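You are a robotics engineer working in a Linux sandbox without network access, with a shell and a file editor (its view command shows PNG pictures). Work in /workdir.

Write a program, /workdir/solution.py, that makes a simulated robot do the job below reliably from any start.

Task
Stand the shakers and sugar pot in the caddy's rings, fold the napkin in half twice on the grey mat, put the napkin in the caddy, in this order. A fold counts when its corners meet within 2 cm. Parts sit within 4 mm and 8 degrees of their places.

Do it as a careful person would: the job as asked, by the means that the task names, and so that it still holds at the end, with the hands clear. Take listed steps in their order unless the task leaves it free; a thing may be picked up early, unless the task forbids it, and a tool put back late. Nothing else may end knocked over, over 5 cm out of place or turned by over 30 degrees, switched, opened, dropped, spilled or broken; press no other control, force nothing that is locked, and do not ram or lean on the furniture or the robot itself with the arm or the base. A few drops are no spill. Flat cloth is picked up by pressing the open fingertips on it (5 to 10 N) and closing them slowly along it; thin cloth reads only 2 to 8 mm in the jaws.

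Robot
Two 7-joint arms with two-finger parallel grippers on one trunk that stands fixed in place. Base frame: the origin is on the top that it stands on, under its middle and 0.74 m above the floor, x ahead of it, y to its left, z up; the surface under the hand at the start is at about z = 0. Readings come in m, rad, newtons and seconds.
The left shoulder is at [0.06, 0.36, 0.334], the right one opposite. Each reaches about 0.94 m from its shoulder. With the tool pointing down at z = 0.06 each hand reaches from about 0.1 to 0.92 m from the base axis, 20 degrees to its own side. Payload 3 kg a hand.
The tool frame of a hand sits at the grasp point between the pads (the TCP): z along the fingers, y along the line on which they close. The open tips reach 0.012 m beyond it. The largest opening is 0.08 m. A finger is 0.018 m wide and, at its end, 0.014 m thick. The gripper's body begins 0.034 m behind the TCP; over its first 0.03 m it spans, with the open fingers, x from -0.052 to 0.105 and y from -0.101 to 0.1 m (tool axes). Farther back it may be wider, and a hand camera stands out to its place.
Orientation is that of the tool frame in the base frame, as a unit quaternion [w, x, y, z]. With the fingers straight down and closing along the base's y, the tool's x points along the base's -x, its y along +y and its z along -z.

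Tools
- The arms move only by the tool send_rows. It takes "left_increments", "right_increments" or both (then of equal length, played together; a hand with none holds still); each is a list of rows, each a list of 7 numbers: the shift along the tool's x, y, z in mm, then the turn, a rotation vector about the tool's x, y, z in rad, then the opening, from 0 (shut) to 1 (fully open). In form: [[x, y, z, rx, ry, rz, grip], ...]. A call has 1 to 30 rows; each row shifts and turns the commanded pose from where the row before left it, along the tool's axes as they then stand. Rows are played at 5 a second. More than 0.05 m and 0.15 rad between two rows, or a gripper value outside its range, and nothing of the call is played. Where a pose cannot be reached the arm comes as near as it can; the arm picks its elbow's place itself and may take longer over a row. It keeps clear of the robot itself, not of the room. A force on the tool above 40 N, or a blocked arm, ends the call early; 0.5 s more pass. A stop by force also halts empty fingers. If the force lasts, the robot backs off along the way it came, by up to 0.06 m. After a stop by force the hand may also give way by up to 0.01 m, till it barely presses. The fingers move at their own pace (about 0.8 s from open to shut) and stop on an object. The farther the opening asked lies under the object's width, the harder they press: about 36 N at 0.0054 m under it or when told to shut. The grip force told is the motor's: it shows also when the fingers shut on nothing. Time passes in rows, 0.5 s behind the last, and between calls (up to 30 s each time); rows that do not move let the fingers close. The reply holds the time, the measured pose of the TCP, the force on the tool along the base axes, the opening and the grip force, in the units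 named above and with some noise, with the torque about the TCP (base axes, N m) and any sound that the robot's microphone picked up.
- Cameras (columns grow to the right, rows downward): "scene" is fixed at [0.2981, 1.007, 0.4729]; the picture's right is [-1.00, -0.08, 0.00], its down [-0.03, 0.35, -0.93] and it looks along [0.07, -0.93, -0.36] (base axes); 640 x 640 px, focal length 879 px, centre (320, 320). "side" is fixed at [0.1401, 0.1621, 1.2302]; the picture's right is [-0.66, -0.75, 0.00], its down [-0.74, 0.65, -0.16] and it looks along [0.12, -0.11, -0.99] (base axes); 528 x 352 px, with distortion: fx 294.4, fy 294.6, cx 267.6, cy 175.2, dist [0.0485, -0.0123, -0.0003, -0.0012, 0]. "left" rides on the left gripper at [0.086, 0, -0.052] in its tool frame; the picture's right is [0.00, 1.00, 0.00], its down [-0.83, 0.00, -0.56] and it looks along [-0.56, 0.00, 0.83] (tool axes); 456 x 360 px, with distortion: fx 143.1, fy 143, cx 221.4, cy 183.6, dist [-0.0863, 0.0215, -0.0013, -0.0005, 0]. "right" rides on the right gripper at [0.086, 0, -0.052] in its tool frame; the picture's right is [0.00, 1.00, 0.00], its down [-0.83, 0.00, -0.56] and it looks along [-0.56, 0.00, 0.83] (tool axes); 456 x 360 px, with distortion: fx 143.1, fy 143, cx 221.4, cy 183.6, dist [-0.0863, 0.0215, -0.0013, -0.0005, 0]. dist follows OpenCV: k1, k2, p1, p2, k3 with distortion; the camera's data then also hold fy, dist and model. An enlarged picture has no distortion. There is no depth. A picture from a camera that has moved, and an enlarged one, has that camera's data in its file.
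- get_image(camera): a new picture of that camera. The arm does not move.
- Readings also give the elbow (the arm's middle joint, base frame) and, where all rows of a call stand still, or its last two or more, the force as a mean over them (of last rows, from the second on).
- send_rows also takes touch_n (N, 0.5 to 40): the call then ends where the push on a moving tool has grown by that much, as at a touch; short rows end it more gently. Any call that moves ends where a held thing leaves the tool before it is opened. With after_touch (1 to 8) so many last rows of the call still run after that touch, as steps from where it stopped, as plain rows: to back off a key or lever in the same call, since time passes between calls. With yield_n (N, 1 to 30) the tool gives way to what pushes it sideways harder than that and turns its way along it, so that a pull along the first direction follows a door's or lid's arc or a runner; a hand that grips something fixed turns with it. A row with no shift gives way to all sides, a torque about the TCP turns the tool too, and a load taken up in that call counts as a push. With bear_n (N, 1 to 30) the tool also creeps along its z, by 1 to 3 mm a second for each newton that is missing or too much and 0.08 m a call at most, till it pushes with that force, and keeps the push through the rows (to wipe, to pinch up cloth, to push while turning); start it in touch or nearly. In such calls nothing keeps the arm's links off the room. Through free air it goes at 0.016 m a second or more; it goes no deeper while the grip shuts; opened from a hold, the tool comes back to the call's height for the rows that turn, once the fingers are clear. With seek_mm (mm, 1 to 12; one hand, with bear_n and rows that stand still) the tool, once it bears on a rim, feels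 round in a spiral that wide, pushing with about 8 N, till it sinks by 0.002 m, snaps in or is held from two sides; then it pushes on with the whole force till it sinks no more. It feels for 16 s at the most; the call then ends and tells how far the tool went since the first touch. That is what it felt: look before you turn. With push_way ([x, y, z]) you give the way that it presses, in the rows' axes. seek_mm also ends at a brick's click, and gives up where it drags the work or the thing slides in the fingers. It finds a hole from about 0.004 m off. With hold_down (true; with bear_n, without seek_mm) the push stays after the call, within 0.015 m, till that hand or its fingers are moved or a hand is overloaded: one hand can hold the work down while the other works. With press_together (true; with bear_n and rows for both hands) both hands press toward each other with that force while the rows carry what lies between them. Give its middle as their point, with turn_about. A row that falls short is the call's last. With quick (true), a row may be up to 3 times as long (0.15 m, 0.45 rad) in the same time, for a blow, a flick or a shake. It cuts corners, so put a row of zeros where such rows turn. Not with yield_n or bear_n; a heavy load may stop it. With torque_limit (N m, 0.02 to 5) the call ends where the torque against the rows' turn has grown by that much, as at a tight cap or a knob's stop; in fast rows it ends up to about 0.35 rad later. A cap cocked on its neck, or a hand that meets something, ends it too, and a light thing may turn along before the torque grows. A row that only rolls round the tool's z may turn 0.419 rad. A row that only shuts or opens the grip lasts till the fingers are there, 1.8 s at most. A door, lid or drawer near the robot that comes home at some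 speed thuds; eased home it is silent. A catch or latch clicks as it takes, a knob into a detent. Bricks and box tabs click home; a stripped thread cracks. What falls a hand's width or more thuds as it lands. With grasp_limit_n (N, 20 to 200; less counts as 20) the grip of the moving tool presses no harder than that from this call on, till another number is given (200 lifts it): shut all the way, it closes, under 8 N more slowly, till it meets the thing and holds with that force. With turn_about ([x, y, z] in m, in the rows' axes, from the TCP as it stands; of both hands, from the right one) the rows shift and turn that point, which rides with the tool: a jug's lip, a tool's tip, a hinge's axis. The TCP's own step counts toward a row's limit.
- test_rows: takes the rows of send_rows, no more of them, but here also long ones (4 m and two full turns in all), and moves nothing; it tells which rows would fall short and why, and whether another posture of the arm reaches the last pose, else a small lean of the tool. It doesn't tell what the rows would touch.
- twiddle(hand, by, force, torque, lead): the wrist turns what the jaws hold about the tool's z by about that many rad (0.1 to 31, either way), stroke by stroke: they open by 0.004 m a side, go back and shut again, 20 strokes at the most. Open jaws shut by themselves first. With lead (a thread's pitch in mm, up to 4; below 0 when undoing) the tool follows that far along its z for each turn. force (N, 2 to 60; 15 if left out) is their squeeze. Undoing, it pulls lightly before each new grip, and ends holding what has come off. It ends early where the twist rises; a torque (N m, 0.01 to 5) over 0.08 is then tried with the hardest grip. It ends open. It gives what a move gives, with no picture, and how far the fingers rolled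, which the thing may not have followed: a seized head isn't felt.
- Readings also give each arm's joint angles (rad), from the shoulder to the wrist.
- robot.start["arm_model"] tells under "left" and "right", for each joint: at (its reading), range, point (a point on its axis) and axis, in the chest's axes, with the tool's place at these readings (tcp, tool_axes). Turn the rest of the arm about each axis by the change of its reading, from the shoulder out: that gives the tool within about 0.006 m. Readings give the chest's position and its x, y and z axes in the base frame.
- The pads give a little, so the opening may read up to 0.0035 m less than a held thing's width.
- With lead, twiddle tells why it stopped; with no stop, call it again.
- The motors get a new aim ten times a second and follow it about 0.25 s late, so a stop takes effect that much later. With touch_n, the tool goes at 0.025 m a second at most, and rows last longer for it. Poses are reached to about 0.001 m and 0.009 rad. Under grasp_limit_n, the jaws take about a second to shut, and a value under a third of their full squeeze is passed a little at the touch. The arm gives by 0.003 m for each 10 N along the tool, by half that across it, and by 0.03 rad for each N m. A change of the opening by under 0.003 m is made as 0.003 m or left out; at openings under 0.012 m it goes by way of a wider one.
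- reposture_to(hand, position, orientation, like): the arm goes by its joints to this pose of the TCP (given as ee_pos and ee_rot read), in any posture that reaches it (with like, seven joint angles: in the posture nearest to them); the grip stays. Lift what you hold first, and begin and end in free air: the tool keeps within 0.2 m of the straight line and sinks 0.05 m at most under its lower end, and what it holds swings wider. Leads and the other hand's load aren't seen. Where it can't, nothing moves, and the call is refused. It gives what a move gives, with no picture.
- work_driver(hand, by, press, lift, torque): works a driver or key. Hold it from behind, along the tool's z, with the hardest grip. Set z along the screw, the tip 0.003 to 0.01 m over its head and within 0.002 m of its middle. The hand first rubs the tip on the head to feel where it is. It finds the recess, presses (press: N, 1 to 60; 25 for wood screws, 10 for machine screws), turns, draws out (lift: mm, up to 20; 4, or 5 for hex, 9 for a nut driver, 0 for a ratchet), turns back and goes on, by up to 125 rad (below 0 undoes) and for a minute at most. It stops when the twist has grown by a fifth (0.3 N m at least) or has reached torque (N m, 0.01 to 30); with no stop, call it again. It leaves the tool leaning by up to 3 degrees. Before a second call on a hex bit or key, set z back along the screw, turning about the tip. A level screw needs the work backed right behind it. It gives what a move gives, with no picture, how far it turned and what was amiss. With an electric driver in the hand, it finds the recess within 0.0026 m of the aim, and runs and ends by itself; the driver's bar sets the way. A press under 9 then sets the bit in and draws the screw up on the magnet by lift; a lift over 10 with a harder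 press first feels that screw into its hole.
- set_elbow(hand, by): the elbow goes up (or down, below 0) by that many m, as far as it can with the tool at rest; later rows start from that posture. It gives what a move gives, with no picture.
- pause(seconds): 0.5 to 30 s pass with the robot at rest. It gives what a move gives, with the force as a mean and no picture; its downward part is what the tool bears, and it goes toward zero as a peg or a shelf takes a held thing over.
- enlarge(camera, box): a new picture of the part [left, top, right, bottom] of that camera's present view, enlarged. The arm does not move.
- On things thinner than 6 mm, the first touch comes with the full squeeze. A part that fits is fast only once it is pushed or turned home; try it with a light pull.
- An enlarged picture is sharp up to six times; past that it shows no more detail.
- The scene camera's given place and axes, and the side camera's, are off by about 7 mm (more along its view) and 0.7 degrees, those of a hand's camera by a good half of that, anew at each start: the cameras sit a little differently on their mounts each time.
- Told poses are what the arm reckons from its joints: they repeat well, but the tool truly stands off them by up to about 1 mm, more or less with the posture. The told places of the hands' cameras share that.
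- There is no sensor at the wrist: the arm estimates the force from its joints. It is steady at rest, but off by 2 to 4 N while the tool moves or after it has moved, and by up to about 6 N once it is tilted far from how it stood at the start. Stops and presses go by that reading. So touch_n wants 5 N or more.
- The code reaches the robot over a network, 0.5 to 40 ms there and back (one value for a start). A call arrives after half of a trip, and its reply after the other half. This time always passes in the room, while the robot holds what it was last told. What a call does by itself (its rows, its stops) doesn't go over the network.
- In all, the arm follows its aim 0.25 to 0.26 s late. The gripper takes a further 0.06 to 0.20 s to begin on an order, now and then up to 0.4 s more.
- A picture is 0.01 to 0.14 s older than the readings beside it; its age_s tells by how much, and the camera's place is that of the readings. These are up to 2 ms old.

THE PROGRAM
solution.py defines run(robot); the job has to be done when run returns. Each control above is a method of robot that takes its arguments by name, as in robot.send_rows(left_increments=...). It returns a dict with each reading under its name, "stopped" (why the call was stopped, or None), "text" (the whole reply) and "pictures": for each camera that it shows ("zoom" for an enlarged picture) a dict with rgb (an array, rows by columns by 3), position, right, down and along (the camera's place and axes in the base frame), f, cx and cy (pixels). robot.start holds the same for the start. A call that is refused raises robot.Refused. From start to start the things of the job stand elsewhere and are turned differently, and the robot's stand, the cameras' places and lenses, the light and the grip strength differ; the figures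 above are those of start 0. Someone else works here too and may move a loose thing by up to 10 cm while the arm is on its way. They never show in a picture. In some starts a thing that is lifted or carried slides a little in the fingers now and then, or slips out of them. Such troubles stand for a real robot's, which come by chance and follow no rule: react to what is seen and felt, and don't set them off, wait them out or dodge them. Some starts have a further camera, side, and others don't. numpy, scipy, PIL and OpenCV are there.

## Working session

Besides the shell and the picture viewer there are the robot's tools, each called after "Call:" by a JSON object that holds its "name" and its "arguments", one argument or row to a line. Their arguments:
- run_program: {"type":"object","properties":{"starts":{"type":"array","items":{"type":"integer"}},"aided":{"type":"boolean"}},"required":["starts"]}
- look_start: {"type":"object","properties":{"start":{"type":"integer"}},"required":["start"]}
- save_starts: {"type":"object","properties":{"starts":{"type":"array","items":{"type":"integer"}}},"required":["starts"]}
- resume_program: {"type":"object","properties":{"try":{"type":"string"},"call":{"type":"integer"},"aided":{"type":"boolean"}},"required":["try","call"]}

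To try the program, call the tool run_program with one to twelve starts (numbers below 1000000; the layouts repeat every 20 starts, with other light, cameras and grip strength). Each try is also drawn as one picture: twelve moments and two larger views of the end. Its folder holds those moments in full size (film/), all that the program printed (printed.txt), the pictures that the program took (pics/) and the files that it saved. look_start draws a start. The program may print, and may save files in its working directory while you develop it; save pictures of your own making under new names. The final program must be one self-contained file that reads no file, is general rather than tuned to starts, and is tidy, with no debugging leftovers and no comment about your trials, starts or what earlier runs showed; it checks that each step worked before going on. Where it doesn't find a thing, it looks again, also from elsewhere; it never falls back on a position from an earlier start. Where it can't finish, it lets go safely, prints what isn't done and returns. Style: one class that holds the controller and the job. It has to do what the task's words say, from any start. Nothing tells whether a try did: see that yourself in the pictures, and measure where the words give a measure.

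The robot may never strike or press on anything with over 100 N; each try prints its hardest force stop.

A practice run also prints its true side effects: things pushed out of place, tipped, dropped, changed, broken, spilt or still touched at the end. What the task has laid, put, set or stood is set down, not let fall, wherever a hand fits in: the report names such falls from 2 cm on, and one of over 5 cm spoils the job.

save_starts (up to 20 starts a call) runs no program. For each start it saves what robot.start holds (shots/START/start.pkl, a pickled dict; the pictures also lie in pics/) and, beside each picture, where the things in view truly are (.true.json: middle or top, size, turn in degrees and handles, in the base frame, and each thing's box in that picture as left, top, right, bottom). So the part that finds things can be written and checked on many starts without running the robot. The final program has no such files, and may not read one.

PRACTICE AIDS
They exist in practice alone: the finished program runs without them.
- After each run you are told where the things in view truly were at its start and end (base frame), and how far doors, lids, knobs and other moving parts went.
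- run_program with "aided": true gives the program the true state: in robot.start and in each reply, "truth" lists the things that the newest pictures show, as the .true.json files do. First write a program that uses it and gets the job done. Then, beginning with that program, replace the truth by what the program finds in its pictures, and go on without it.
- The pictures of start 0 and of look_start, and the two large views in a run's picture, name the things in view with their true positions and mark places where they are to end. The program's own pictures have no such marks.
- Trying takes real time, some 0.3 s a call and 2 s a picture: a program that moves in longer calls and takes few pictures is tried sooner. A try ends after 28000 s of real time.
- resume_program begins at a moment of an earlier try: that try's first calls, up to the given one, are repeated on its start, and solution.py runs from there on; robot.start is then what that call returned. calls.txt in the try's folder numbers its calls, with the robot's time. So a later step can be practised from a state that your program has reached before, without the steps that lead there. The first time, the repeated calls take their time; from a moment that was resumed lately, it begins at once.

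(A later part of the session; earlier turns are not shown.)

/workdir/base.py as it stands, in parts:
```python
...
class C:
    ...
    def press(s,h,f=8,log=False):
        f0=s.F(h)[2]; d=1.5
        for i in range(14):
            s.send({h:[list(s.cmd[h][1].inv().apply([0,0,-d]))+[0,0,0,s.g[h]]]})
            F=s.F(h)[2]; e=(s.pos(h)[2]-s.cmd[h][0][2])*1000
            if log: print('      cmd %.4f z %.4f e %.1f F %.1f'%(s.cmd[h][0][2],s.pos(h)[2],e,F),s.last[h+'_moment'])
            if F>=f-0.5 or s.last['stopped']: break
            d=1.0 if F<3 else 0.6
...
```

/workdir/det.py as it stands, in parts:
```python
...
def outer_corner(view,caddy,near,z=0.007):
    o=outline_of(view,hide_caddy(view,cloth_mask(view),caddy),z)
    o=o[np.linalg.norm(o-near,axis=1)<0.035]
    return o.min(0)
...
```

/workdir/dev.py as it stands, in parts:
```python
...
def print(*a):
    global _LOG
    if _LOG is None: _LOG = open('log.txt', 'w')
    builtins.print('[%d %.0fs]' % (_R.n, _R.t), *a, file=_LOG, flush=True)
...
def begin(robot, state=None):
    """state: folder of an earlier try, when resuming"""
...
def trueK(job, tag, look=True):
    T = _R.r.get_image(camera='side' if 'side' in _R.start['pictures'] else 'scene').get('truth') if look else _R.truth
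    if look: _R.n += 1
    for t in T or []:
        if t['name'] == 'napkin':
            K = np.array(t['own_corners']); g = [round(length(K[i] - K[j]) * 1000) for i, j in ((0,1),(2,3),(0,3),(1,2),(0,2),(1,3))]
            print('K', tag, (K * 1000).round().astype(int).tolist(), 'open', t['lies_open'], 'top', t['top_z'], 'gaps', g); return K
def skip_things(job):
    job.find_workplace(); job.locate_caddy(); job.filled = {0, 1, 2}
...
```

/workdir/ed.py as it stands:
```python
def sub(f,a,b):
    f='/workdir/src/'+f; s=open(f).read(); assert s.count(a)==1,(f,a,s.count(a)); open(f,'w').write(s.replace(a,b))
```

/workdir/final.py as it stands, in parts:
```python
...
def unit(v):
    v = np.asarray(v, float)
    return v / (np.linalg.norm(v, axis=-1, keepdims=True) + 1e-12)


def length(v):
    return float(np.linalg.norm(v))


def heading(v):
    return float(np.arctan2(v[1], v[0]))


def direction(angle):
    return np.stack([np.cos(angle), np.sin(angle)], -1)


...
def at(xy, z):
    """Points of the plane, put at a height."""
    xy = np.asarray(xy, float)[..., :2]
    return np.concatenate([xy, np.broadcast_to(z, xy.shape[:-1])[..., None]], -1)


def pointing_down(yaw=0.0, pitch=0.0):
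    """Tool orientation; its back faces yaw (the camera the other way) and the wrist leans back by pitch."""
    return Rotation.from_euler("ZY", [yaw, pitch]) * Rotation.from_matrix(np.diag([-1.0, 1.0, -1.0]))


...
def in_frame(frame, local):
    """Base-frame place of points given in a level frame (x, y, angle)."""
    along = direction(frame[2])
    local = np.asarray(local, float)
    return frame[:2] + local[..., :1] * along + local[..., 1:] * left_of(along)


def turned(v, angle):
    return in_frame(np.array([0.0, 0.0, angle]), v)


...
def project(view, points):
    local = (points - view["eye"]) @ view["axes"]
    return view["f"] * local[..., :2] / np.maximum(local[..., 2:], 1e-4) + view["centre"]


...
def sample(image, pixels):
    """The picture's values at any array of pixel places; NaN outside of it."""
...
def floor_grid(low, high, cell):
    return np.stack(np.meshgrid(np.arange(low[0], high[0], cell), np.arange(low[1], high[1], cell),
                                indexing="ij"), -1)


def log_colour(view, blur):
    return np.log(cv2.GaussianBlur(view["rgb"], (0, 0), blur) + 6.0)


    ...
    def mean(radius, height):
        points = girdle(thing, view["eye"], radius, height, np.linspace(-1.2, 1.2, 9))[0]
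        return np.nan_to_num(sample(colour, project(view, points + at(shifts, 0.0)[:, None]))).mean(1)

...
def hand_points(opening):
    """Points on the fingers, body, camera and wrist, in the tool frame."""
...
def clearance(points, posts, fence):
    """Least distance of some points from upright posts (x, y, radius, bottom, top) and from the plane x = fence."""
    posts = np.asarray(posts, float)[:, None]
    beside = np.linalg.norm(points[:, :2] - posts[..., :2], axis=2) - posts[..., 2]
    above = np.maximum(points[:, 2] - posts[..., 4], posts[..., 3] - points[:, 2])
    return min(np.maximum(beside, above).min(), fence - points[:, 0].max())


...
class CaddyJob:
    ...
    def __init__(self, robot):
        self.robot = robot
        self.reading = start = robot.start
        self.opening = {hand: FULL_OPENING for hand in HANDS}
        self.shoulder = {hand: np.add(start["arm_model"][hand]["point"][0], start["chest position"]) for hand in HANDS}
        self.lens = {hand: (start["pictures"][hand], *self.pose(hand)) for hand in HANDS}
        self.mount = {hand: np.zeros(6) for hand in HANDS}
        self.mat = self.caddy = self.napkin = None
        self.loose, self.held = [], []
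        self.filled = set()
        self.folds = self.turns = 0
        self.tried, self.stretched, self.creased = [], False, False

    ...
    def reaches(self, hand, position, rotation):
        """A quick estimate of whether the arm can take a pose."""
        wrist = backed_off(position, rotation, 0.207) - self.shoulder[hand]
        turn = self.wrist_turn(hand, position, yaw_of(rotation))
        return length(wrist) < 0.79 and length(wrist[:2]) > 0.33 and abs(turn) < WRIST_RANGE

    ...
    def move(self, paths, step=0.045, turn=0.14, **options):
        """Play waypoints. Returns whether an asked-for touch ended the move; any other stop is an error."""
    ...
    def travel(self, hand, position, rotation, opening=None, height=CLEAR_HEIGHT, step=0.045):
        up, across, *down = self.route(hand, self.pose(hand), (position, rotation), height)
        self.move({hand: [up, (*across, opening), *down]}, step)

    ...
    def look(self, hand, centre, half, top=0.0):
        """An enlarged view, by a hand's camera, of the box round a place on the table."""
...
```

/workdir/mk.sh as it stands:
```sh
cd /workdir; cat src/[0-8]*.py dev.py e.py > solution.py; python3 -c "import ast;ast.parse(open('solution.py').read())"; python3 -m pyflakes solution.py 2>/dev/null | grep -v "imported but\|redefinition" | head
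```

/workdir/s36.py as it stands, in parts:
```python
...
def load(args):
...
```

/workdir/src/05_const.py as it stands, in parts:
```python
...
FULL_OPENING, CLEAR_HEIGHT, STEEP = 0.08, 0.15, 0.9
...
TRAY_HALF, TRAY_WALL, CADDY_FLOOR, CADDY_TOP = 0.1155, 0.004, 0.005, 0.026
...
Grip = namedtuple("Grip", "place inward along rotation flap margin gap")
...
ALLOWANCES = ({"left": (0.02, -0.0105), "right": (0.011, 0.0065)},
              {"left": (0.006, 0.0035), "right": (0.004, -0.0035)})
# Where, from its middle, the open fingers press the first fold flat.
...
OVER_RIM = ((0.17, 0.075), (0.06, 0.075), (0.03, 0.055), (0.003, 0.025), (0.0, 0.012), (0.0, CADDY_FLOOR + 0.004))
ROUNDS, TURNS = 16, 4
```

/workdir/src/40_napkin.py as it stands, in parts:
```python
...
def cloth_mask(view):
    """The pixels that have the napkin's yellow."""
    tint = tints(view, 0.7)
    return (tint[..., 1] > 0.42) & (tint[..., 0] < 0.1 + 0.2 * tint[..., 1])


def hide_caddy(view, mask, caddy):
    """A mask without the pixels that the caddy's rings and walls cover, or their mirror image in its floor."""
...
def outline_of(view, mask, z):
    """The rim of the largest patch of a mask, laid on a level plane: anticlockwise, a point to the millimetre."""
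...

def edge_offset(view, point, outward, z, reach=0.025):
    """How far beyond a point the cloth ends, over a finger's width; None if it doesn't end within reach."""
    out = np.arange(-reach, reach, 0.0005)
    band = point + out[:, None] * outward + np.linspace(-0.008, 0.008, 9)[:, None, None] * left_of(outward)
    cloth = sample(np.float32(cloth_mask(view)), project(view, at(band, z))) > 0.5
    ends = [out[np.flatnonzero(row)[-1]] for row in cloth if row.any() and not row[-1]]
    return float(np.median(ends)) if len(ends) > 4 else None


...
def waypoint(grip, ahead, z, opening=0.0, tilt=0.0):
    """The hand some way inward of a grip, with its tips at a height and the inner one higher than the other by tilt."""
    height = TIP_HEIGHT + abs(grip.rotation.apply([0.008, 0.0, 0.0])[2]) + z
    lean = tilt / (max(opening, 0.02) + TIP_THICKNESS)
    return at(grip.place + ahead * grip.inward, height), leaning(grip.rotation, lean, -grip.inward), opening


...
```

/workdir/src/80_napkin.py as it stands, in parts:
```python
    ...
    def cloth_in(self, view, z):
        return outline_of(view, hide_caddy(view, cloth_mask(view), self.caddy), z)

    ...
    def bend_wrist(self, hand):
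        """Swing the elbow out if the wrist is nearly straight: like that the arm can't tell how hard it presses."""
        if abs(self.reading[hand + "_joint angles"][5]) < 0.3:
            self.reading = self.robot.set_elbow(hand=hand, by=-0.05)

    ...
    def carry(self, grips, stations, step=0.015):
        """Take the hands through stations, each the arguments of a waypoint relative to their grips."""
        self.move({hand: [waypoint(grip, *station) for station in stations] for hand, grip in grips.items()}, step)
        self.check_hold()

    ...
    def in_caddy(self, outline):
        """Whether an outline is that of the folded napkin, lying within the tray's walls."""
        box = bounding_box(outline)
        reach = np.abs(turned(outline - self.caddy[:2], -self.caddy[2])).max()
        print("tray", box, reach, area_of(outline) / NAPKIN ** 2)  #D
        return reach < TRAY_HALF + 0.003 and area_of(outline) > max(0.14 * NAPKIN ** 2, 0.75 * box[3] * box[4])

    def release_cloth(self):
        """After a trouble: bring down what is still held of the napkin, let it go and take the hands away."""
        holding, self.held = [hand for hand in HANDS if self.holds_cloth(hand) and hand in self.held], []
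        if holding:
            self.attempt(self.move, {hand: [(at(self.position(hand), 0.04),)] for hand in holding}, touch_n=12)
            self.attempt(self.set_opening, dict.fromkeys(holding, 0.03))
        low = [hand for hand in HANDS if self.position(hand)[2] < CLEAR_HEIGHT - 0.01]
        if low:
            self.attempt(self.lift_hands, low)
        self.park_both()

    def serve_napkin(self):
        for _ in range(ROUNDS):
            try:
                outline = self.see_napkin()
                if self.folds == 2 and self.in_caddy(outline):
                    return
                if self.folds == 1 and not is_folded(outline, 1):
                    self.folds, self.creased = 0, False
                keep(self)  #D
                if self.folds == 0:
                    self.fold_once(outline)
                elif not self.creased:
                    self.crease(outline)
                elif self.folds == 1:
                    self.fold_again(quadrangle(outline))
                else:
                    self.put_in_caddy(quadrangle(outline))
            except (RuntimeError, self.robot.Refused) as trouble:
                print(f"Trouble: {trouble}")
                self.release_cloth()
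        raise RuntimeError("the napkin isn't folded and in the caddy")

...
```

```bash
cd /workdir && python3 - <<'EOF'
from ed import sub
sub('40_napkin.py','''def edge_offset(view,''','''def outer_corner(outline):
    """How far toward the near right, along each axis, any corner of the twice folded napkin reaches."""
    depth = outline.sum(1)
    return outline[depth < depth.min() + 0.013].min(0)


def top_corner(view, frame, outer):
    """The top layer's corner in a frame: where two edges, lit within and shaded without, enclose plain cloth."""
    grid = floor_grid(outer - 0.008, outer + 0.07, 0.0005)
    pixels = project(view, at(in_frame(frame, grid), CADDY_FLOOR + 0.011))
    shade = cv2.GaussianBlur(np.nan_to_num(sample(log_colour(view, 0.8)[..., :2].mean(2), pixels)), (0, 0), 1.0)
    lines = [np.float32(cv2.line(np.zeros((29, 41), np.uint8), (0, 14), (40, end), 1)) / 41 for end in range(0, 29, 2)]

    def edge(image):
        rise = np.clip(np.gradient(image, axis=0) / 0.04, -0.5, 1.0)
        return np.max([cv2.filter2D(rise, -1, line, anchor=(0, 14)) for line in lines], 0).clip(0)

    near, right = edge(shade), edge(shade.T).T
    within = ndimage.maximum_filter(np.maximum(near, right), 40, origin=-20)[10:110, 10:110]
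    score = np.sqrt(near * right)[:100, :100] - 0.5 * within
    print("top score", score.max().round(2))  #D
    return grid[np.unravel_index(np.argmax(score), score.shape)] if score.max() > 0.15 else None


def edge_offset(view,''')
sub('80_napkin.py','''    def release_cloth(self):''','''    def in_tray_frame(self, points):
        return turned(points - self.caddy[:2], -self.caddy[2])

    def see_corners(self, outer):
        """Look closely at the napkin's corners in the tray. Returns the outermost and the top one, in its frame."""
        inward, corner = direction(self.caddy[2] + np.pi / 4), in_frame(self.caddy, outer)
        self.travel("right", at(corner + 0.086 * inward, 0.105), pointing_down(heading(inward)), FULL_OPENING, 0.105)
        outline = self.cloth_in(self.look("right", corner + 0.015 * inward, 0.05, 0.02), CADDY_FLOOR + 0.003)
        if outline is None:
            raise RuntimeError("the napkin isn't where it was")
        self.move({"right": [(at(corner - 0.014 * inward, 0.105),)]})
        outer = outer_corner(self.in_tray_frame(outline))
        return outer, top_corner(self.look("right", corner + 0.015 * inward, 0.05, 0.02), self.caddy, outer)

    def nudge(self, place, shift):
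        """Press the shut fingertips on the napkin at a place in the tray, and draw its upper layers along."""
        place = np.maximum(place, NUDGE_BOUNDS - np.minimum(shift, 0))
        grip = Grip(in_frame(self.caddy, place), unit(turned(shift, self.caddy[2])), None,
                    pointing_down(self.caddy[2] + np.pi), 0.0, 0.0, 0.0)
        pressed, far = CADDY_FLOOR + 0.0012, length(shift)
        self.travel("right", *waypoint(grip, 0.0, 0.05), height=0.105)
        self.bend_wrist("right")
        self.carry({"right": grip}, [(0.0, pressed + z) for z in (0.03, 0.02, 0.012, 0.006, 0.002, 0.0, 0.0)]
                   + [(part * far, pressed) for part in (0.25, 0.5, 0.75, 1.0, 1.0, 1.0)]
                   + [(far, pressed + z) for z in (0.003, 0.01, 0.03, 0.07)], 0.02)

    def square_up(self, outline):
        """Bring the corners together again, which the way over the tray's wall has fanned out a little.

        The bottom layers cling to the tray. The upper ones are drawn in until the outermost corner stays behind, and
        the top one is then set a little inside that.
        """
        outer, drawn = outer_corner(self.in_tray_frame(outline)), -np.inf
        for _ in range(NUDGES):
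            outer, top = self.see_corners(outer)
            trueK(self, "tray%d" % _, False); print("w stack", (in_frame(self.caddy, outer) * 1000).round(), top is not None and (in_frame(self.caddy, top) * 1000).round())  #D
            if top is None:
                return
            miss = outer + TOP_INSET - top
            if outer[0] > drawn + 0.003 and miss[0] > -0.017:
                print("w draw")  #D
                self.nudge(top + (0.1, 0.03), np.array([0.011, 0.0]))
                drawn = outer[0]
            elif length(miss) > 0.004:
                print("w set", (miss * 1000).round())  #D
                self.nudge(top + (0.024 if miss[1] < -0.005 else 0.045), miss * min(1.0, 0.025 / length(miss)))
                drawn = np.inf
            else:
                return

    def release_cloth(self):''')
sub('80_napkin.py','''                if self.folds == 2 and self.in_caddy(outline):
                    return
''','''                if self.folds == 2 and self.in_caddy(outline):
                    if self.squared:
                        return
                    self.squared = True
                    self.square_up(outline)
                    continue
''')
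sub('80_napkin.py','''np.abs(turned(outline - self.caddy[:2], -self.caddy[2])).max()''','''np.abs(self.in_tray_frame(outline)).max()''')
sub('60_ctrl.py','''self.tried, self.stretched, self.creased = [], False, False''','''self.tried = []
        self.stretched = self.creased = self.squared = False''')
sub('05_const.py','''ROUNDS, TURNS = 16, 4''','''# In the tray: where the top corner belongs, from the outermost one, and how near and how far right the fingers may press.
TOP_INSET, NUDGE_BOUNDS = np.array([0.008, 0.003]), np.array([-0.068, -0.093])
ROUNDS, TURNS, NUDGES = 16, 4, 6''')
sub('05_const.py','''{"left": (0.006, 0.0035), "right": (0.004, -0.0035)}''','''{"left": (0.006, 0.0015), "right": (0.004, -0.0015)}''')
EOF
cat > e.py <<'EOF'
@guarded
def run(robot):
    job = begin(robot); print('VAR', 0)
    skip_things(job); job.serve_napkin()
EOF
sh mkfinal.sh; cat > det4.py <<'EOF'
import pickle,numpy as np,final as F
from final import *
C=pickle.load(open('cv.pkl','rb')); E=[];N=[]
for n,V,K,cad in C:
    o=outline_of(V[1],hide_caddy(V[1],cloth_mask(V[1]),cad),0.008); outer=outer_corner(turned(o-cad[:2],-cad[2])); t=top_corner(V[0],cad,outer)
    if t is None: print(n,'none'); continue
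    E.append(np.r_[in_frame(cad,outer)-K[:,:2].min(0),in_frame(cad,t)-K[3,:2]]*1000); N.append(n)
E=np.array(E); print(np.median(E,0).round(1),np.percentile(np.abs(E),[50,90],axis=0).round(1).tolist(),[(n,e[2:].round().tolist()) for n,e in zip(N,E) if np.abs(e[2:]).max()>6])
# clearance of the nudging hand at its bounds
posts=[(-0.147,y,r,0,0.078) for y,r in ((-0.0777,.017),(0,.024))]
for p in ([-0.068,-0.093],[-0.068,-0.0777],[-0.068,-0.04]):
    pos,rot,op=waypoint(Grip(np.array(p),np.array([1.,0]),None,pointing_down(np.pi),0,0,0),0,0.006); P=pos+rot.apply(hand_points(0)); print(p,clearance(P,posts,1).round(4),P[P[:,2]<0.027][:,1].min().round(4))
EOF
python3 det4.py; sh mk.sh
```

```text
1676 solution.py
solution.py: 39
solution.py: 75
solution.py: 80
solution.py: 513
solution.py: 624
solution.py: 660
solution.py: 875
solution.py: 896
solution.py: 919
solution.py: 963
solution.py: 972
solution.py: 1355
solution.py: 1366
solution.py: 1445
solution.py: 1454
solution.py: 1459
solution.py: 1544
solution.py: 1561
[-0.5  0.5  0.  -1.3] [[1.5, 1.2, 1.9, 1.7], [4.5, 2.5, 5.2, 4.8]] [('146_46y0', [-32.0, -2.0]), ('146_46y1', [-47.0, -5.0]), ('147_53y1', [1.0, 7.0]), ('147_53y7', [-17.0, 3.0]), ('147_54y1', [-15.0, -12.0]), ('147_55y1', [-10.0, 18.0]), ('147_56y0', [1.0, 6.0]), ('147_56y7', [0.0, 7.0]), ('147_60y0', [6.0, -1.0]), ('147_61y0', [-3.0, 8.0])]
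[-0.068, -0.093] 0.0104 -0.107
[-0.068, -0.0777] 0.0166 -0.0917
[-0.068, -0.04] 0.0096 -0.054
python3.13: No module named pyflakes
```

```bash
cd /workdir && cat e.py && sh mk.sh && python3 -c "import ast;ast.parse(open('solution.py').read())" && wc -l solution.py src/*.py
```

```text
@guarded
def run(robot):
    job = begin(robot); print('VAR', 0)
    skip_things(job); job.serve_napkin()
  1801 solution.py
    12 src/00_head.py
    70 src/05_const.py
    70 src/10_geom.py
   126 src/20_pics.py
   183 src/30_things.py
   216 src/40_napkin.py
    43 src/45_hand.py
   192 src/60_ctrl.py
   253 src/70_stand.py
   547 src/80_napkin.py
     4 src/90_run.py
  3517 total
```

```bash
cd /workdir && cat src/80_napkin.py
```

```text
    # ------------------------------------------------------------ handling cloth

    def on_mat(self, ahead, from_left):
        """The place on the mat that lies so far ahead of its middle and so far in from its left edge."""
        return in_frame(self.mat, (ahead, self.mat[4] / 2 - from_left))

    def lane(self, far, ahead):
        """A place for the napkin's middle line, far in from the mat's left edge and at least so far from the trunk."""
        return self.on_mat(max(0.02, ahead - self.mat[0]), far)

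    def lane_end(self):
        """How far in from the mat's left edge both hands can go together."""
        return min(0.315, self.on_mat(0.0, 0.0)[1] - self.shoulder["right"][1] - 0.03)

    def cloth_in(self, view, z):
        return outline_of(view, hide_caddy(view, cloth_mask(view), self.caddy), z)

    def see_napkin(self):
        """The outline of the whole napkin, from above."""
        self.park("left")
        centres = [self.on_mat(-0.1, -0.1), self.on_mat(0.02, 0.2), self.caddy[:2], self.on_mat(-0.05, -0.25),
                   self.on_mat(0.02, 0.38)]
        for centre in centres if self.napkin is None else [self.napkin] + centres:
            for half in (0.27, 0.33):
                stand = np.clip(centre, self.on_mat(-0.03, 0.33), [self.on_mat(0.1, 0.0)[0], self.caddy[1]])
                view = self.look_from_above("right", centre, half, stand - centre + [0.05, 0.0], top=0.02)
                z = LAYER * 2 ** self.folds
                outline = self.cloth_in(view, z)
                if outline is None or area_of(outline) < 0.08 * NAPKIN ** 2:
                    break
                pixels, centre = project(view, at(outline, z)), outline.mean(0)
                if pixels.min() > 3 and np.all(pixels.max(0) < np.array(view["rgb"].shape[1::-1]) - 4):
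                    self.napkin = centre
                    trueK(self, "seen%d" % self.folds, False)  #D
                    return outline
        raise RuntimeError("the napkin wasn't found")

    def edge_grip(self, hand, corner, way, backs, pitches=(0.0, 0.25, -0.2), margin=MARGIN):
        """A grip beside a corner, on the edge that leaves it anticlockwise (way 1) or clockwise (-1); None if none.

        The back of the hand faces along that edge (back 1) or the other way (-1).
        """
        along, inward = turned(corner.inward, -way * np.pi / 4), turned(corner.inward, way * np.pi / 4)
        if corner.point[1] < self.on_mat(0.0, self.mat[4] - 0.04)[1]:
            return None
        for pitch, run_up, back in product(pitches, (RUN_UP, 0.014, 0.008), backs):
            grip = Grip(corner.point + margin * along + FLAP * inward, inward, along,
                        pointing_down(heading(back * along), pitch), FLAP, margin, FLAP + run_up)
            position, rotation, opening = astride(grip, z=0.004)
            points = position + rotation.apply(hand_points(opening))
            own, other = (length(position[:2] - self.shoulder[side][:2]) for side in (hand, OTHER[hand]))
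            if (own > 0.37 and other > 0.26 and self.reaches(hand, position, rotation)
                    and clearance(points, self.posts(None), self.fence()) > 0.003):
                return grip
        return None

    def way_to(self, hand, grip):
        """Poses from where the hand is to above a grip; the turning is done a little short of it."""
        position, rotation, opening = astride(grip, z=0.07)
        return [(*pose, opening) for pose in self.route(hand, self.pose(hand), (position - [0.015, 0.0, 0.0], rotation),
                                                        CLEAR_HEIGHT)]

    def approach(self, grips):
        """Ways to above some grips, taken together or one hand first, after which the arms can pinch; None if none."""
        for waiting in (None, *grips) if len(grips) > 1 else (None,):
            wait = [(None,)] * (3 if waiting else 0)
            ways = {hand: wait + self.way_to(hand, grip) if hand == waiting else self.way_to(hand, grip) + wait
                    for hand, grip in grips.items()}
            if self.feasible({hand: ways[hand] + [astride(grip), (at(grip.place, 0.12),)]
                              for hand, grip in grips.items()}):
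                return ways
        return None

    def hover(self, grips):
        self.move(self.approach(grips) or {hand: self.way_to(hand, grip) for hand, grip in grips.items()})

    def aim(self, grips, layers):
        """Hover over grips and fit them to the napkin's edges as the hands see them from there."""
        self.hover(grips)
        aimed = {}
        for hand, grip in grips.items():
            view = self.look(hand, shifted(grip, -grip.flap / 2).place, 0.03 + max(grip.flap, grip.margin))
            z = LAYER * (1 + layers) / 2
            side = edge_offset(view, shifted(grip, -0.008, -grip.margin).place, -grip.along, z)
            inside = max(0.0, 0.012 - grip.margin - (side or 0.0))
            front = edge_offset(view, shifted(grip, -grip.flap, inside).place, -grip.inward, z)
            print("aim", hand, front, side)  #D
            if front is None or (side is None and grip.margin < FOLD_MARGIN):
                raise RuntimeError("the napkin isn't where it was")
            outside = (view["eye"][:2] - grip.place) @ grip.along < 0
            aimed[hand] = shifted(grip, -front, -(side or 0.0) * outside)
        trueK(self, "aimed", False); print("w aim", *[(shifted(g, -g.flap, -g.margin).place * 1000).round() for g in aimed.values()])  #D
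        return aimed

    def pinch(self, grips, layers=1):
        """Pick up the cloth from above some grips; a hand that misses it tries again farther in."""
        for hand in grips:
            self.bend_wrist(hand)
        for deeper in (0.0, 0.012):
            missing = {hand: shifted(grip, deeper)._replace(flap=grip.flap + deeper, gap=grip.gap + deeper)
                       for hand, grip in grips.items() if not self.holds_cloth(hand)}
            if missing:
                self.close_on(missing, layers)
                grips = {**grips, **missing}
        self.held = list(grips)
        self.check_hold()
        return grips

    def bend_wrist(self, hand):
        """Swing the elbow out if the wrist is nearly straight: like that the arm can't tell how hard it presses."""
        if abs(self.reading[hand + "_joint angles"][5]) < 0.3:
            self.reading = self.robot.set_elbow(hand=hand, by=-0.05)

    def close_on(self, grips, layers):
        """Press the open fingertips down and bring the outer one slowly to the inner one."""
        down, left = [(1.0, z) for z in (0.04, 0.03, 0.02, 0.008, 0.003, 0.0, 0.0, 0.0)], 1.0
        rows = round(max(grip.gap for grip in grips.values()) / 0.0045)
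        for _ in range(3):
            closing = [(part, 0.0) for part in np.linspace(left, 0, 2 + int(rows * left))[1:]]
            if self.attempt(self.move, {hand: [astride(grip, layers, *station) for station in down + closing]
                                        for hand, grip in grips.items()}, grasp_limit_n=200):
                break
            down, left = [], min(1.0, max(self.width(hand) / grip.gap for hand, grip in grips.items()))
        print("press", [(self.position(hand)[2], self.reading[hand + "_ft_force"][2], self.reading[hand + "_joint angles"][5]) for hand in grips])  #D
        self.opening.update(dict.fromkeys(grips, 0.0))
        self.attempt(self.move, {hand: [(self.position(hand) + z * UP,) for z in (0.006, 0.014)] for hand in grips})
        print("w pinch", [self.width(hand) for hand in grips]); print("tcp", [self.position(h).tolist() for h in HANDS])  #D

    def holds_cloth(self, hand):
        return self.opening[hand] == 0 and self.width(hand) > 0.0006

    def check_hold(self):
        if not all(self.holds_cloth(hand) for hand in self.held):
            raise RuntimeError("the napkin isn't in the fingers")

    def carry(self, grips, stations, step=0.015):
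        """Take the hands through stations, each the arguments of a waypoint relative to their grips."""
        self.move({hand: [waypoint(grip, *station) for station in stations] for hand, grip in grips.items()}, step)
        self.check_hold()

    def drop_edge(self, grips, layers):
        """Set the held edge down at the grips, on top of some layers, let it go, smooth it and lift the hands."""
        floor = LAYER * layers
        self.carry(grips, ((0.0, floor + 0.007), (0.0, floor + 0.002)))
        trueK(self, "laid")  #D
        self.held = []
        self.carry(grips, [(0.005, floor + 0.002, 0.01), *[(0.011, floor + 0.003, 0.026)] * 2,
                           (0.011, floor + 0.035, 0.026)], 0.02)
        if layers == 4: trueK(self, "let")  #D
        self.smooth({hand: shifted(grip, grip.flap) for hand, grip in grips.items()}, layers)
        self.lift_hands(grips)
        if layers == 4: trueK(self, "smoothed")  #D
        for hand, grip in sorted(grips.items(), reverse=True):
            if grip.margin > 0.03:
                self.smooth_corner(hand, grip, layers)

    def smooth_corner(self, hand, grip, layers):
        """Stroke out the corner beside the place of a grip."""
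        outward = unit(grip.inward - grip.along)
        yaw = yaw_of(grip.rotation) + wrap(heading(outward) - heading(grip.inward))
        corner = grip._replace(place=shifted(grip, grip.flap, -grip.margin).place, inward=outward,
                               rotation=pointing_down(yaw))
        if hand == "left":
            self.park("right")
        above = waypoint(corner, -STROKE, 0.08)
        self.move({hand: [(at(above[0], 0.14), corner.rotation), above]})
        self.bend_wrist(hand)
        self.smooth({hand: corner}, layers)
        self.lift_hands([hand])

    def smooth(self, grips, layers):
        """Pin the cloth with one fingertip, a stroke short of the grips, and stroke it out to them with the other."""
        down = [(-STROKE, LAYER * layers + z, 0.0) for z in (0.035, 0.035, 0.02, 0.008, 0.003)]
        stroke = [(opening / 2 - STROKE, SQUASHED * layers + 0.00025, opening, 0.0055)
                  for opening in (0.0, *np.linspace(0.0, FULL_OPENING, 12), FULL_OPENING)]
        self.attempt(self.carry, grips, down + stroke, 0.02)

    def land(self, grips, arc):
        """Take the held edge along an arc toward its place in the next fold. Returns the grips for that place."""
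        grips = {hand: shifted(grip, *ALLOWANCES[self.folds][hand]) for hand, grip in grips.items()}
        self.carry(grips, [(-short, 2 * LAYER * 2 ** self.folds + z) for short, z in arc], PACES[self.folds])
        return grips

    def lay_edge(self, grips):
        """Make the next fold: bring the held edge down on the free one, and leave it there."""
        print("w at", *[(shifted(g, g.flap, -g.margin).place * 1000).round() for g in grips.values()])  #D
        grips = self.land(grips, LANDINGS[self.folds])
        self.folds += 1
        self.drop_edge(grips, 2 ** self.folds)

    def lift_hands(self, hands):
        """Lift hands from the cloth; the left one backs out from under the right arm as it rises."""
        ways = {"left": ((0.0, 0.0, 0.035), (0.0, 0.02, 0.06), (0.0, 0.13, 0.17)),
                "right": ((0.0, 0.0, 0.035), (0.0, 0.0, 0.08), (-0.02, 0.0, 0.2))}
        self.move({hand: [(at(self.position(hand)[:2] + (x, y), max(z, self.position(hand)[2])),)
                          for x, y, z in ways[hand]] for hand in hands})

    # ------------------------------------------------------------ spreading the napkin

    def novelty(self, point):
        return -0.35 * sum(length(point - place) < 0.04 for place in self.tried)

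    def slide_across(self, corners):
        """Press the shut fingertips on a corner and slide the napkin by it to the other side of the mat."""
        beside = self.napkin[1] > self.on_mat(0.0, 0.0)[1]
        goals = [self.on_mat(0.535 - self.mat[0], 0.4), self.on_mat(-0.04, 0.42), self.on_mat(0.1, 0.1), self.on_mat(-0.08, 0.08)]
        goal = max(goals, key=lambda place: length(place - self.napkin))
        for corner in sorted(corners, key=lambda c: c.inward @ unit(goal - c.point) - c.merit - self.novelty(c.point)):
            for hand, way in ((hand, way) for hand in HANDS[::-1] for way in ((-1,) if beside else (-1, 1))):
                grip = self.edge_grip(hand, corner, way, (1, -1), margin=SLIDE_MARGIN)
                if grip and self.reaches(hand, at(goal, 0.02), grip.rotation):
                    self.tried.append(corner.point)
                    self.park(OTHER[hand])
                    self.hover({hand: grip})
                    self.bend_wrist(hand)
                    grip = shifted(grip, -0.015)
                    self.carry({hand: grip}, [(0.0, z) for z in (0.06, 0.06, 0.04, 0.02, 0.008, 0.003, 0.0005, 0.0005)], 0.045)
                    way = [grip.place + (goal - grip.place) * [part ** 2, part] for part in np.linspace(0.2, 1, 5)]
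                    self.move({hand: [waypoint(grip._replace(place=place), 0.0, 0.0005) for place in way]}, 0.02)
                    self.napkin, self.tried = goal - 0.2 * unit(goal - grip.place), []
                    self.lift_hands([hand])
                    return
        raise RuntimeError("no corner of the napkin can be reached")

    def corner_pair(self, corners, rim, flat):
        """The two corners likeliest to be neighbours, and grips for both hands at them; None if there are none."""
        pairs = []
        for first in corners:
            for second in corners:
                span = length(second.point - first.point)
                way = 1 if (second.index - first.index) % rim < rim / 2 else -1
                if 0.21 < span < NAPKIN + 0.035 and unit(second.point - first.point) @ unit([1.0, -1.0]) > -0.35:
                    margin = FOLD_MARGIN if flat else MARGIN
                    apart = np.interp(span - 2 * margin, (0.194, 0.254), (0.2, 0.0))
                    grips = {"left": self.edge_grip("left", first, way, (1,), (-apart, 0.0, 0.25), margin),
                             "right": self.edge_grip("right", second, -way, (-1,), (apart, 0.25, -0.2), margin)}
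                    merit = sum(corner.merit + self.novelty(corner.point) * (not flat) for corner in (first, second))
                    if all(grips.values()):
                        pairs.append((merit + 3 * min(span, NAPKIN) + (second.point - first.point)[0] / span,
                                      [first.point, second.point], grips))
        pairs.sort(key=lambda pair: -pair[0])
        return next((pair[1:] for pair in pairs if self.approach(pair[-1])), None)

    def stretch(self, grips):
        """Press the shut fingertips on two corners and draw them apart, which opens pleats between them."""
        grips = {hand: shifted(grip, 0.012 - grip.flap, 0.008 - grip.margin) for hand, grip in grips.items()}
        slack = NAPKIN - 0.01 - length(grips["right"].place - grips["left"].place)
        pressed = SQUASHED - 0.001
        self.hover(grips)
< truncated lines 251-285 >
... max(0.0, start[1] - 0.07 - grips["left"].place[1])]
        self.swing([(middle, max(0.05, self.position("left")[2]), span, None), (aside, 0.17, span, 0.15),
                    ((aside + start) / 2, 0.28, width * unit(unit(span) + across), 0.4),
                    (start, 0.37, width * across, 0.4)], 0.035)
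        for _ in range(2):
            if length(self.span()) < full - 0.008:
                self.swing([(start, 0.37, (full + 0.016) * across, None)], touch_n=5)
        print("w span", self.span(), [self.reading[hand + "_ft_force"] for hand in HANDS])  #D
        return (length(self.span()) - 0.004) * across

    def lay_out(self, grips, span):
        """Lay the hanging napkin out over the mat from left to right, which turns it over, and let go."""
        end, ahead = self.lane_end() + 0.02, 0.29 + length(span) / 2
        self.swing([(self.lane(far, ahead), z, span, lean) for far, z, lean in (*UNFURL[:-1], (end - 0.025, 0.05, 0.0))], 0.03)
        self.napkin, self.turns = self.lane(0.2, ahead), self.turns + 1
        grips = {hand: shifted(grip, 0.025) for hand, grip in self.as_held(grips).items()}
        self.tried = [shifted(grip, grip.flap, -grip.margin).place for grip in grips.values()]
        self.drop_edge(grips, 1)

    # ------------------------------------------------------------ folding

    def corners_near(self, expected, reach, half):
        """The ends of the napkin's free edge, each as the hand on its side sees it; None for one that doesn't lie well."""
        along, found = unit(expected[1] - expected[0]), []
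        for hand, place, side in zip(HANDS, expected, (-1, 1)):
            outline = self.cloth_in(self.look(hand, place, half), 0.007)
            corners = [corner for corner in ([] if outline is None else corners_of(outline))
                       if length(corner.point - place) < reach and corner.inward @ (left_of(along) - side * along) > 1.0]
            print("w free", hand, (place * 1000).round(), [((c.point * 1000).round(), round(c.merit, 2)) for c in corners])  #D
            best = max(corners, key=lambda corner: corner.merit, default=None)
            found.append(best if best and best.merit > 0.2 else None)
        trueK(self, "mid", False)  #D
        return found

    def fold_over(self, grips, hanging):
        """Trail the napkin toward the mat's left edge by the held edge and lay that on the free one.

        With hanging, it is first hung out and trailed face down, which lets what is tucked under fall open.
        Returns False, with the edge still held, if either edge is too short to be lying straight.
        """
        far, least = self.lane_end(), NAPKIN * (0.96 if self.turns < TURNS else 0.85)
        if hanging:
            span = self.hang(grips)
            trueK(self, "hung")  #D
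            if length(span) + sum(grip.margin for grip in grips.values()) < least:
                return False
            self.swing([(self.lane(min(inward, far), 0.415), z, span, lean) for inward, z, lean in UNFURL], 0.03)
            trueK(self, "unfurled")  #D
            stations = [(self.lane(far - back, 0.405), z, span, lean) for back, z, lean in DRAPE]
        else:
            span = length(self.span()) * direction(self.mat[2])
            stations = [((self.position("left") + self.position("right"))[:2] / 2, 0.06, self.span(), None)]
        self.swing(stations + [(self.lane(far - back, 0.39), z, span, 0.0)
                               for back, z in ((0.27, 0.125), (0.305, 0.125), (0.26, 0.125), (0.235, 0.12))], 0.025)
        middle = self.lane(far - 0.06, 0.39)
        free = self.corners_near([middle + side * unit(span) * NAPKIN / 2 for side in (-1, 1)], 0.07, 0.11)
        if not all(free) or length(free[1].point - free[0].point) < least:
            return False
        ends = [corner.point for corner in free]
        self.napkin = np.mean(ends, 0) + NAPKIN / 4 * left_of(unit(span))
        self.lay_edge(over_edge(self.as_held(grips), ends))
        return True

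    def fold_once(self, outline):
        """Bring the napkin a stage nearer to its first fold: onto the mat, spread out, or folded."""
        corners = corners_of(outline)
        share = area_of(outline) / NAPKIN ** 2
        flat = is_flat(corners, share)
        print("open", round(share, 2), flat, [((c.point * 1000).round().astype(int).tolist(), round(c.merit, 2)) for c in corners])  #D
        pair = self.corner_pair(corners, len(outline), share > 0.75) if share > 0.33 else None
        if pair is None:
            return self.slide_across(corners)
        points, grips = pair
        self.stretched = not self.stretched and share > 0.6 and length(points[1] - points[0]) < NAPKIN - 0.025
        if self.stretched:
            return self.stretch(grips)
        self.tried += points
        ready = not 0 < self.turns < TURNS or (flat and not is_askew(outline))
        print("ready", ready, self.turns, flat, is_askew(outline))  #D
        if share > 0.75 and grips["left"].inward[1] < -0.8:
            keep(self)  #D
            grips = self.pinch(self.aim(grips, 1))
            trueK(self, "held")  #D
            for hanging in (not flat, True) if ready else ():
                if self.fold_over(grips, hanging):
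                    return
                grips = self.as_held(grips)
        else:
            self.hover(grips)
            grips = self.pinch(grips)
        self.lay_out(grips, self.hang(grips))

    def crease(self, outline):
        """Press the first fold flat, so that it stays where it is when the napkin is folded again and carried."""
        grips = [crease_grip(outline, place) for place in CREASING]
        self.park("right")
        self.travel("left", *waypoint(grips[0], 0.0, 0.06, FULL_OPENING))
        self.bend_wrist("left")
        self.move({"left": [waypoint(grip, 0.0, 2 * SQUASHED - 0.002 + z, FULL_OPENING) for grip in grips
                            for z in (0.04, 0.026, 0.014, 0.006, 0.002, 0.0, 0.0, 0.0, 0.02, 0.04)]}, 0.03)
        self.lift_hands(["left"])
        self.creased = True

    def fold_again(self, corners):
        """Fold the far end of the halved napkin onto its near end, after drawing that away from the trunk."""
        grips = self.pinch(back_to_back(self.aim(far_edge_grips(corners), 2)), 2)
        for h in HANDS: self.look(h, grips[h].place, 0.06)  #D
        trueK(self, "held", False)  #D
        right = grips["right"]
        top = right.place[0] - min(self.fence() - 0.11, 0.6)
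        expected = corners[0] - ((corners[0] - right.place) @ right.inward - top - 0.2) * right.inward
        self.carry(grips, [(0.0, 0.02)] + [(top + ahead, z) for ahead, z in RAISING], 0.01)
        corner = self.near_corner(right, expected, 0.07)
        trueK(self, "mid", False)  #D
        if corner is None:
            raise RuntimeError("the near end of the napkin doesn't lie well")
        self.napkin = corner + NAPKIN / 4 * (right.along - right.inward)
        over = moved(grips, corner - shifted(right, right.flap, -right.margin).place)
        self.land(over, LANDINGS[1][:1])
        slid = self.near_corner(right, corner, 0.035)
        trueK(self, "ld", False); print("w slid", None if slid is None else ((slid - corner) * 1000).round(1))  #D
        self.lay_edge(over if slid is None else moved(over, FOLLOW * (slid - corner)))

    def near_corner(self, grip, expected, reach):
        """The near right corner of the halved napkin, seen past the right hand's grip; None if it isn't within reach."""
        outline = self.cloth_in(self.look("right", expected, 0.04 + reach), 0.005)
        corner = None if outline is None else corner_toward(outline, grip.inward - grip.along)
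        return None if corner is None or length(corner - expected) > reach else corner

    def put_in_caddy(self, corners):
        """Pinch all layers at the napkin's closed edge and trail it low over the tray's wall."""
        self.park("right")
        self.hover({"left": spine_grip(corners)})
        view = self.look("left", corners.mean(0), 0.13)
        outline = self.cloth_in(view, 4 * LAYER)
        print("aim4", None if outline is None else ((quadrangle(outline) - corners) * 1000).round().tolist())  #D
        if outline is None or length(quadrangle(outline)[2:].mean(0) - corners[2:].mean(0)) > 0.02:
            raise RuntimeError("the napkin isn't where it was")
        grip = self.pinch({"left": spine_grip(corners)}, 4)["left"]
        self.look("left", grip.place, 0.09)  #D
        trueK(self, "held", False)  #D
        end = grip._replace(place=in_frame(self.caddy, (0.016, 0.098 - grip.flap)),
                            inward=-left_of(direction(self.caddy[2])), rotation=pointing_down(self.caddy[2]))
        before = waypoint(end, 0.241, TRAIL)
        self.move({"left": [waypoint(grip, -0.01, 0.025), (at((grip.place + before[0][:2]) / 2, TRAIL),), before]}, 0.012)
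        self.check_hold()
        self.napkin = self.caddy[:2]
        trueK(self, "before")  #D
        self.carry({"left": end}, OVER_RIM, 0.01)
        trueK(self, "laid")  #D
        self.undo_pinch(end, CADDY_FLOOR)

    def undo_pinch(self, grip, floor):
        """Let go of the folded napkin by the reverse of the stroke that gathered it."""
        self.held, wide = [], grip.flap - 0.003
        self.attempt(self.carry, {"left": grip}, [(-part * wide / 2, floor + 4 * SQUASHED - 0.002, part * wide)
                                                  for part in (0.0, *np.linspace(0, 1, 12), 1.0)])
        self.move({"left": [(self.position("left") + z * UP,) for z in (0.01, 0.03, 0.1)]}, 0.02)

    def in_caddy(self, outline):
        """Whether an outline is that of the folded napkin, lying within the tray's walls."""
        box = bounding_box(outline)
        reach = np.abs(self.in_tray_frame(outline)).max()
        print("tray", box, reach, area_of(outline) / NAPKIN ** 2)  #D
        return reach < TRAY_HALF + 0.003 and area_of(outline) > max(0.14 * NAPKIN ** 2, 0.75 * box[3] * box[4])

    def in_tray_frame(self, points):
        return turned(points - self.caddy[:2], -self.caddy[2])

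    def see_corners(self, outer):
        """Look closely at the napkin's corners in the tray. Returns the outermost and the top one, in its frame."""
        inward, corner = direction(self.caddy[2] + np.pi / 4), in_frame(self.caddy, outer)
        self.travel("right", at(corner + 0.086 * inward, 0.105), pointing_down(heading(inward)), FULL_OPENING, 0.105)
        outline = self.cloth_in(self.look("right", corner + 0.015 * inward, 0.05, 0.02), CADDY_FLOOR + 0.003)
        if outline is None:
            raise RuntimeError("the napkin isn't where it was")
        self.move({"right": [(at(corner - 0.014 * inward, 0.105),)]})
        outer = outer_corner(self.in_tray_frame(outline))
        return outer, top_corner(self.look("right", corner + 0.015 * inward, 0.05, 0.02), self.caddy, outer)

    def nudge(self, place, shift):
        """Press the shut fingertips on the napkin at a place in the tray, and draw its upper layers along."""
        place = np.maximum(place, NUDGE_BOUNDS - np.minimum(shift, 0))
        grip = Grip(in_frame(self.caddy, place), unit(turned(shift, self.caddy[2])), None,
                    pointing_down(self.caddy[2] + np.pi), 0.0, 0.0, 0.0)
        pressed, far = CADDY_FLOOR + 0.0012, length(shift)
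        self.travel("right", *waypoint(grip, 0.0, 0.05), height=0.105)
        self.bend_wrist("right")
        self.carry({"right": grip}, [(0.0, pressed + z) for z in (0.03, 0.02, 0.012, 0.006, 0.002, 0.0, 0.0)]
                   + [(part * far, pressed) for part in (0.25, 0.5, 0.75, 1.0, 1.0, 1.0)]
                   + [(far, pressed + z) for z in (0.003, 0.01, 0.03, 0.07)], 0.02)

    def square_up(self, outline):
        """Bring the corners together again, which the way over the tray's wall has fanned out a little.

        The bottom layers cling to the tray. The upper ones are drawn in until the outermost corner stays behind, and
        the top one is then set a little inside that.
        """
        outer, drawn = outer_corner(self.in_tray_frame(outline)), -np.inf
        for _ in range(NUDGES):
            outer, top = self.see_corners(outer)
            trueK(self, "tray%d" % _, False); print("w stack", (in_frame(self.caddy, outer) * 1000).round(), top is not None and (in_frame(self.caddy, top) * 1000).round())  #D
            if top is None:
                return
            miss = outer + TOP_INSET - top
            if outer[0] > drawn + 0.003 and miss[0] > -0.017:
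                print("w draw")  #D
                self.nudge(top + (0.1, 0.03), np.array([0.011, 0.0]))
                drawn = outer[0]
            elif length(miss) > 0.004:
                print("w set", (miss * 1000).round())  #D
                self.nudge(top + (0.024 if miss[1] < -0.005 else 0.045), miss * min(1.0, 0.025 / length(miss)))
                drawn = np.inf
            else:
                return

    def release_cloth(self):
        """After a trouble: bring down what is still held of the napkin, let it go and take the hands away."""
        holding, self.held = [hand for hand in HANDS if self.holds_cloth(hand) and hand in self.held], []
        if holding:
            self.attempt(self.move, {hand: [(at(self.position(hand), 0.04),)] for hand in holding}, touch_n=12)
            self.attempt(self.set_opening, dict.fromkeys(holding, 0.03))
        low = [hand for hand in HANDS if self.position(hand)[2] < CLEAR_HEIGHT - 0.01]
        if low:
            self.attempt(self.lift_hands, low)
        self.park_both()

    def serve_napkin(self):
        for _ in range(ROUNDS):
            try:
                outline = self.see_napkin()
                if self.folds == 2 and self.in_caddy(outline):
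                    if self.squared:
                        return
                    self.squared = True
                    self.square_up(outline)
                    continue
                if self.folds == 1 and not is_folded(outline, 1):
                    self.folds, self.creased = 0, False
                keep(self)  #D
                if self.folds == 0:
                    self.fold_once(outline)
                elif not self.creased:
                    self.crease(outline)
                elif self.folds == 1:
                    self.fold_again(quadrangle(outline))
                else:
                    self.put_in_caddy(quadrangle(outline))
            except (RuntimeError, self.robot.Refused) as trouble:
                print(f"Trouble: {trouble}")
                self.release_cloth()
        raise RuntimeError("the napkin isn't folded and in the caddy")

    # ------------------------------------------------------------ the job

    def do(self):
        try:
            self.find_workplace()
            self.stand_things()
            self.serve_napkin()
        except (RuntimeError, self.robot.Refused) as trouble:
            print(f"Not done: {trouble}")
        self.park_both()
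```

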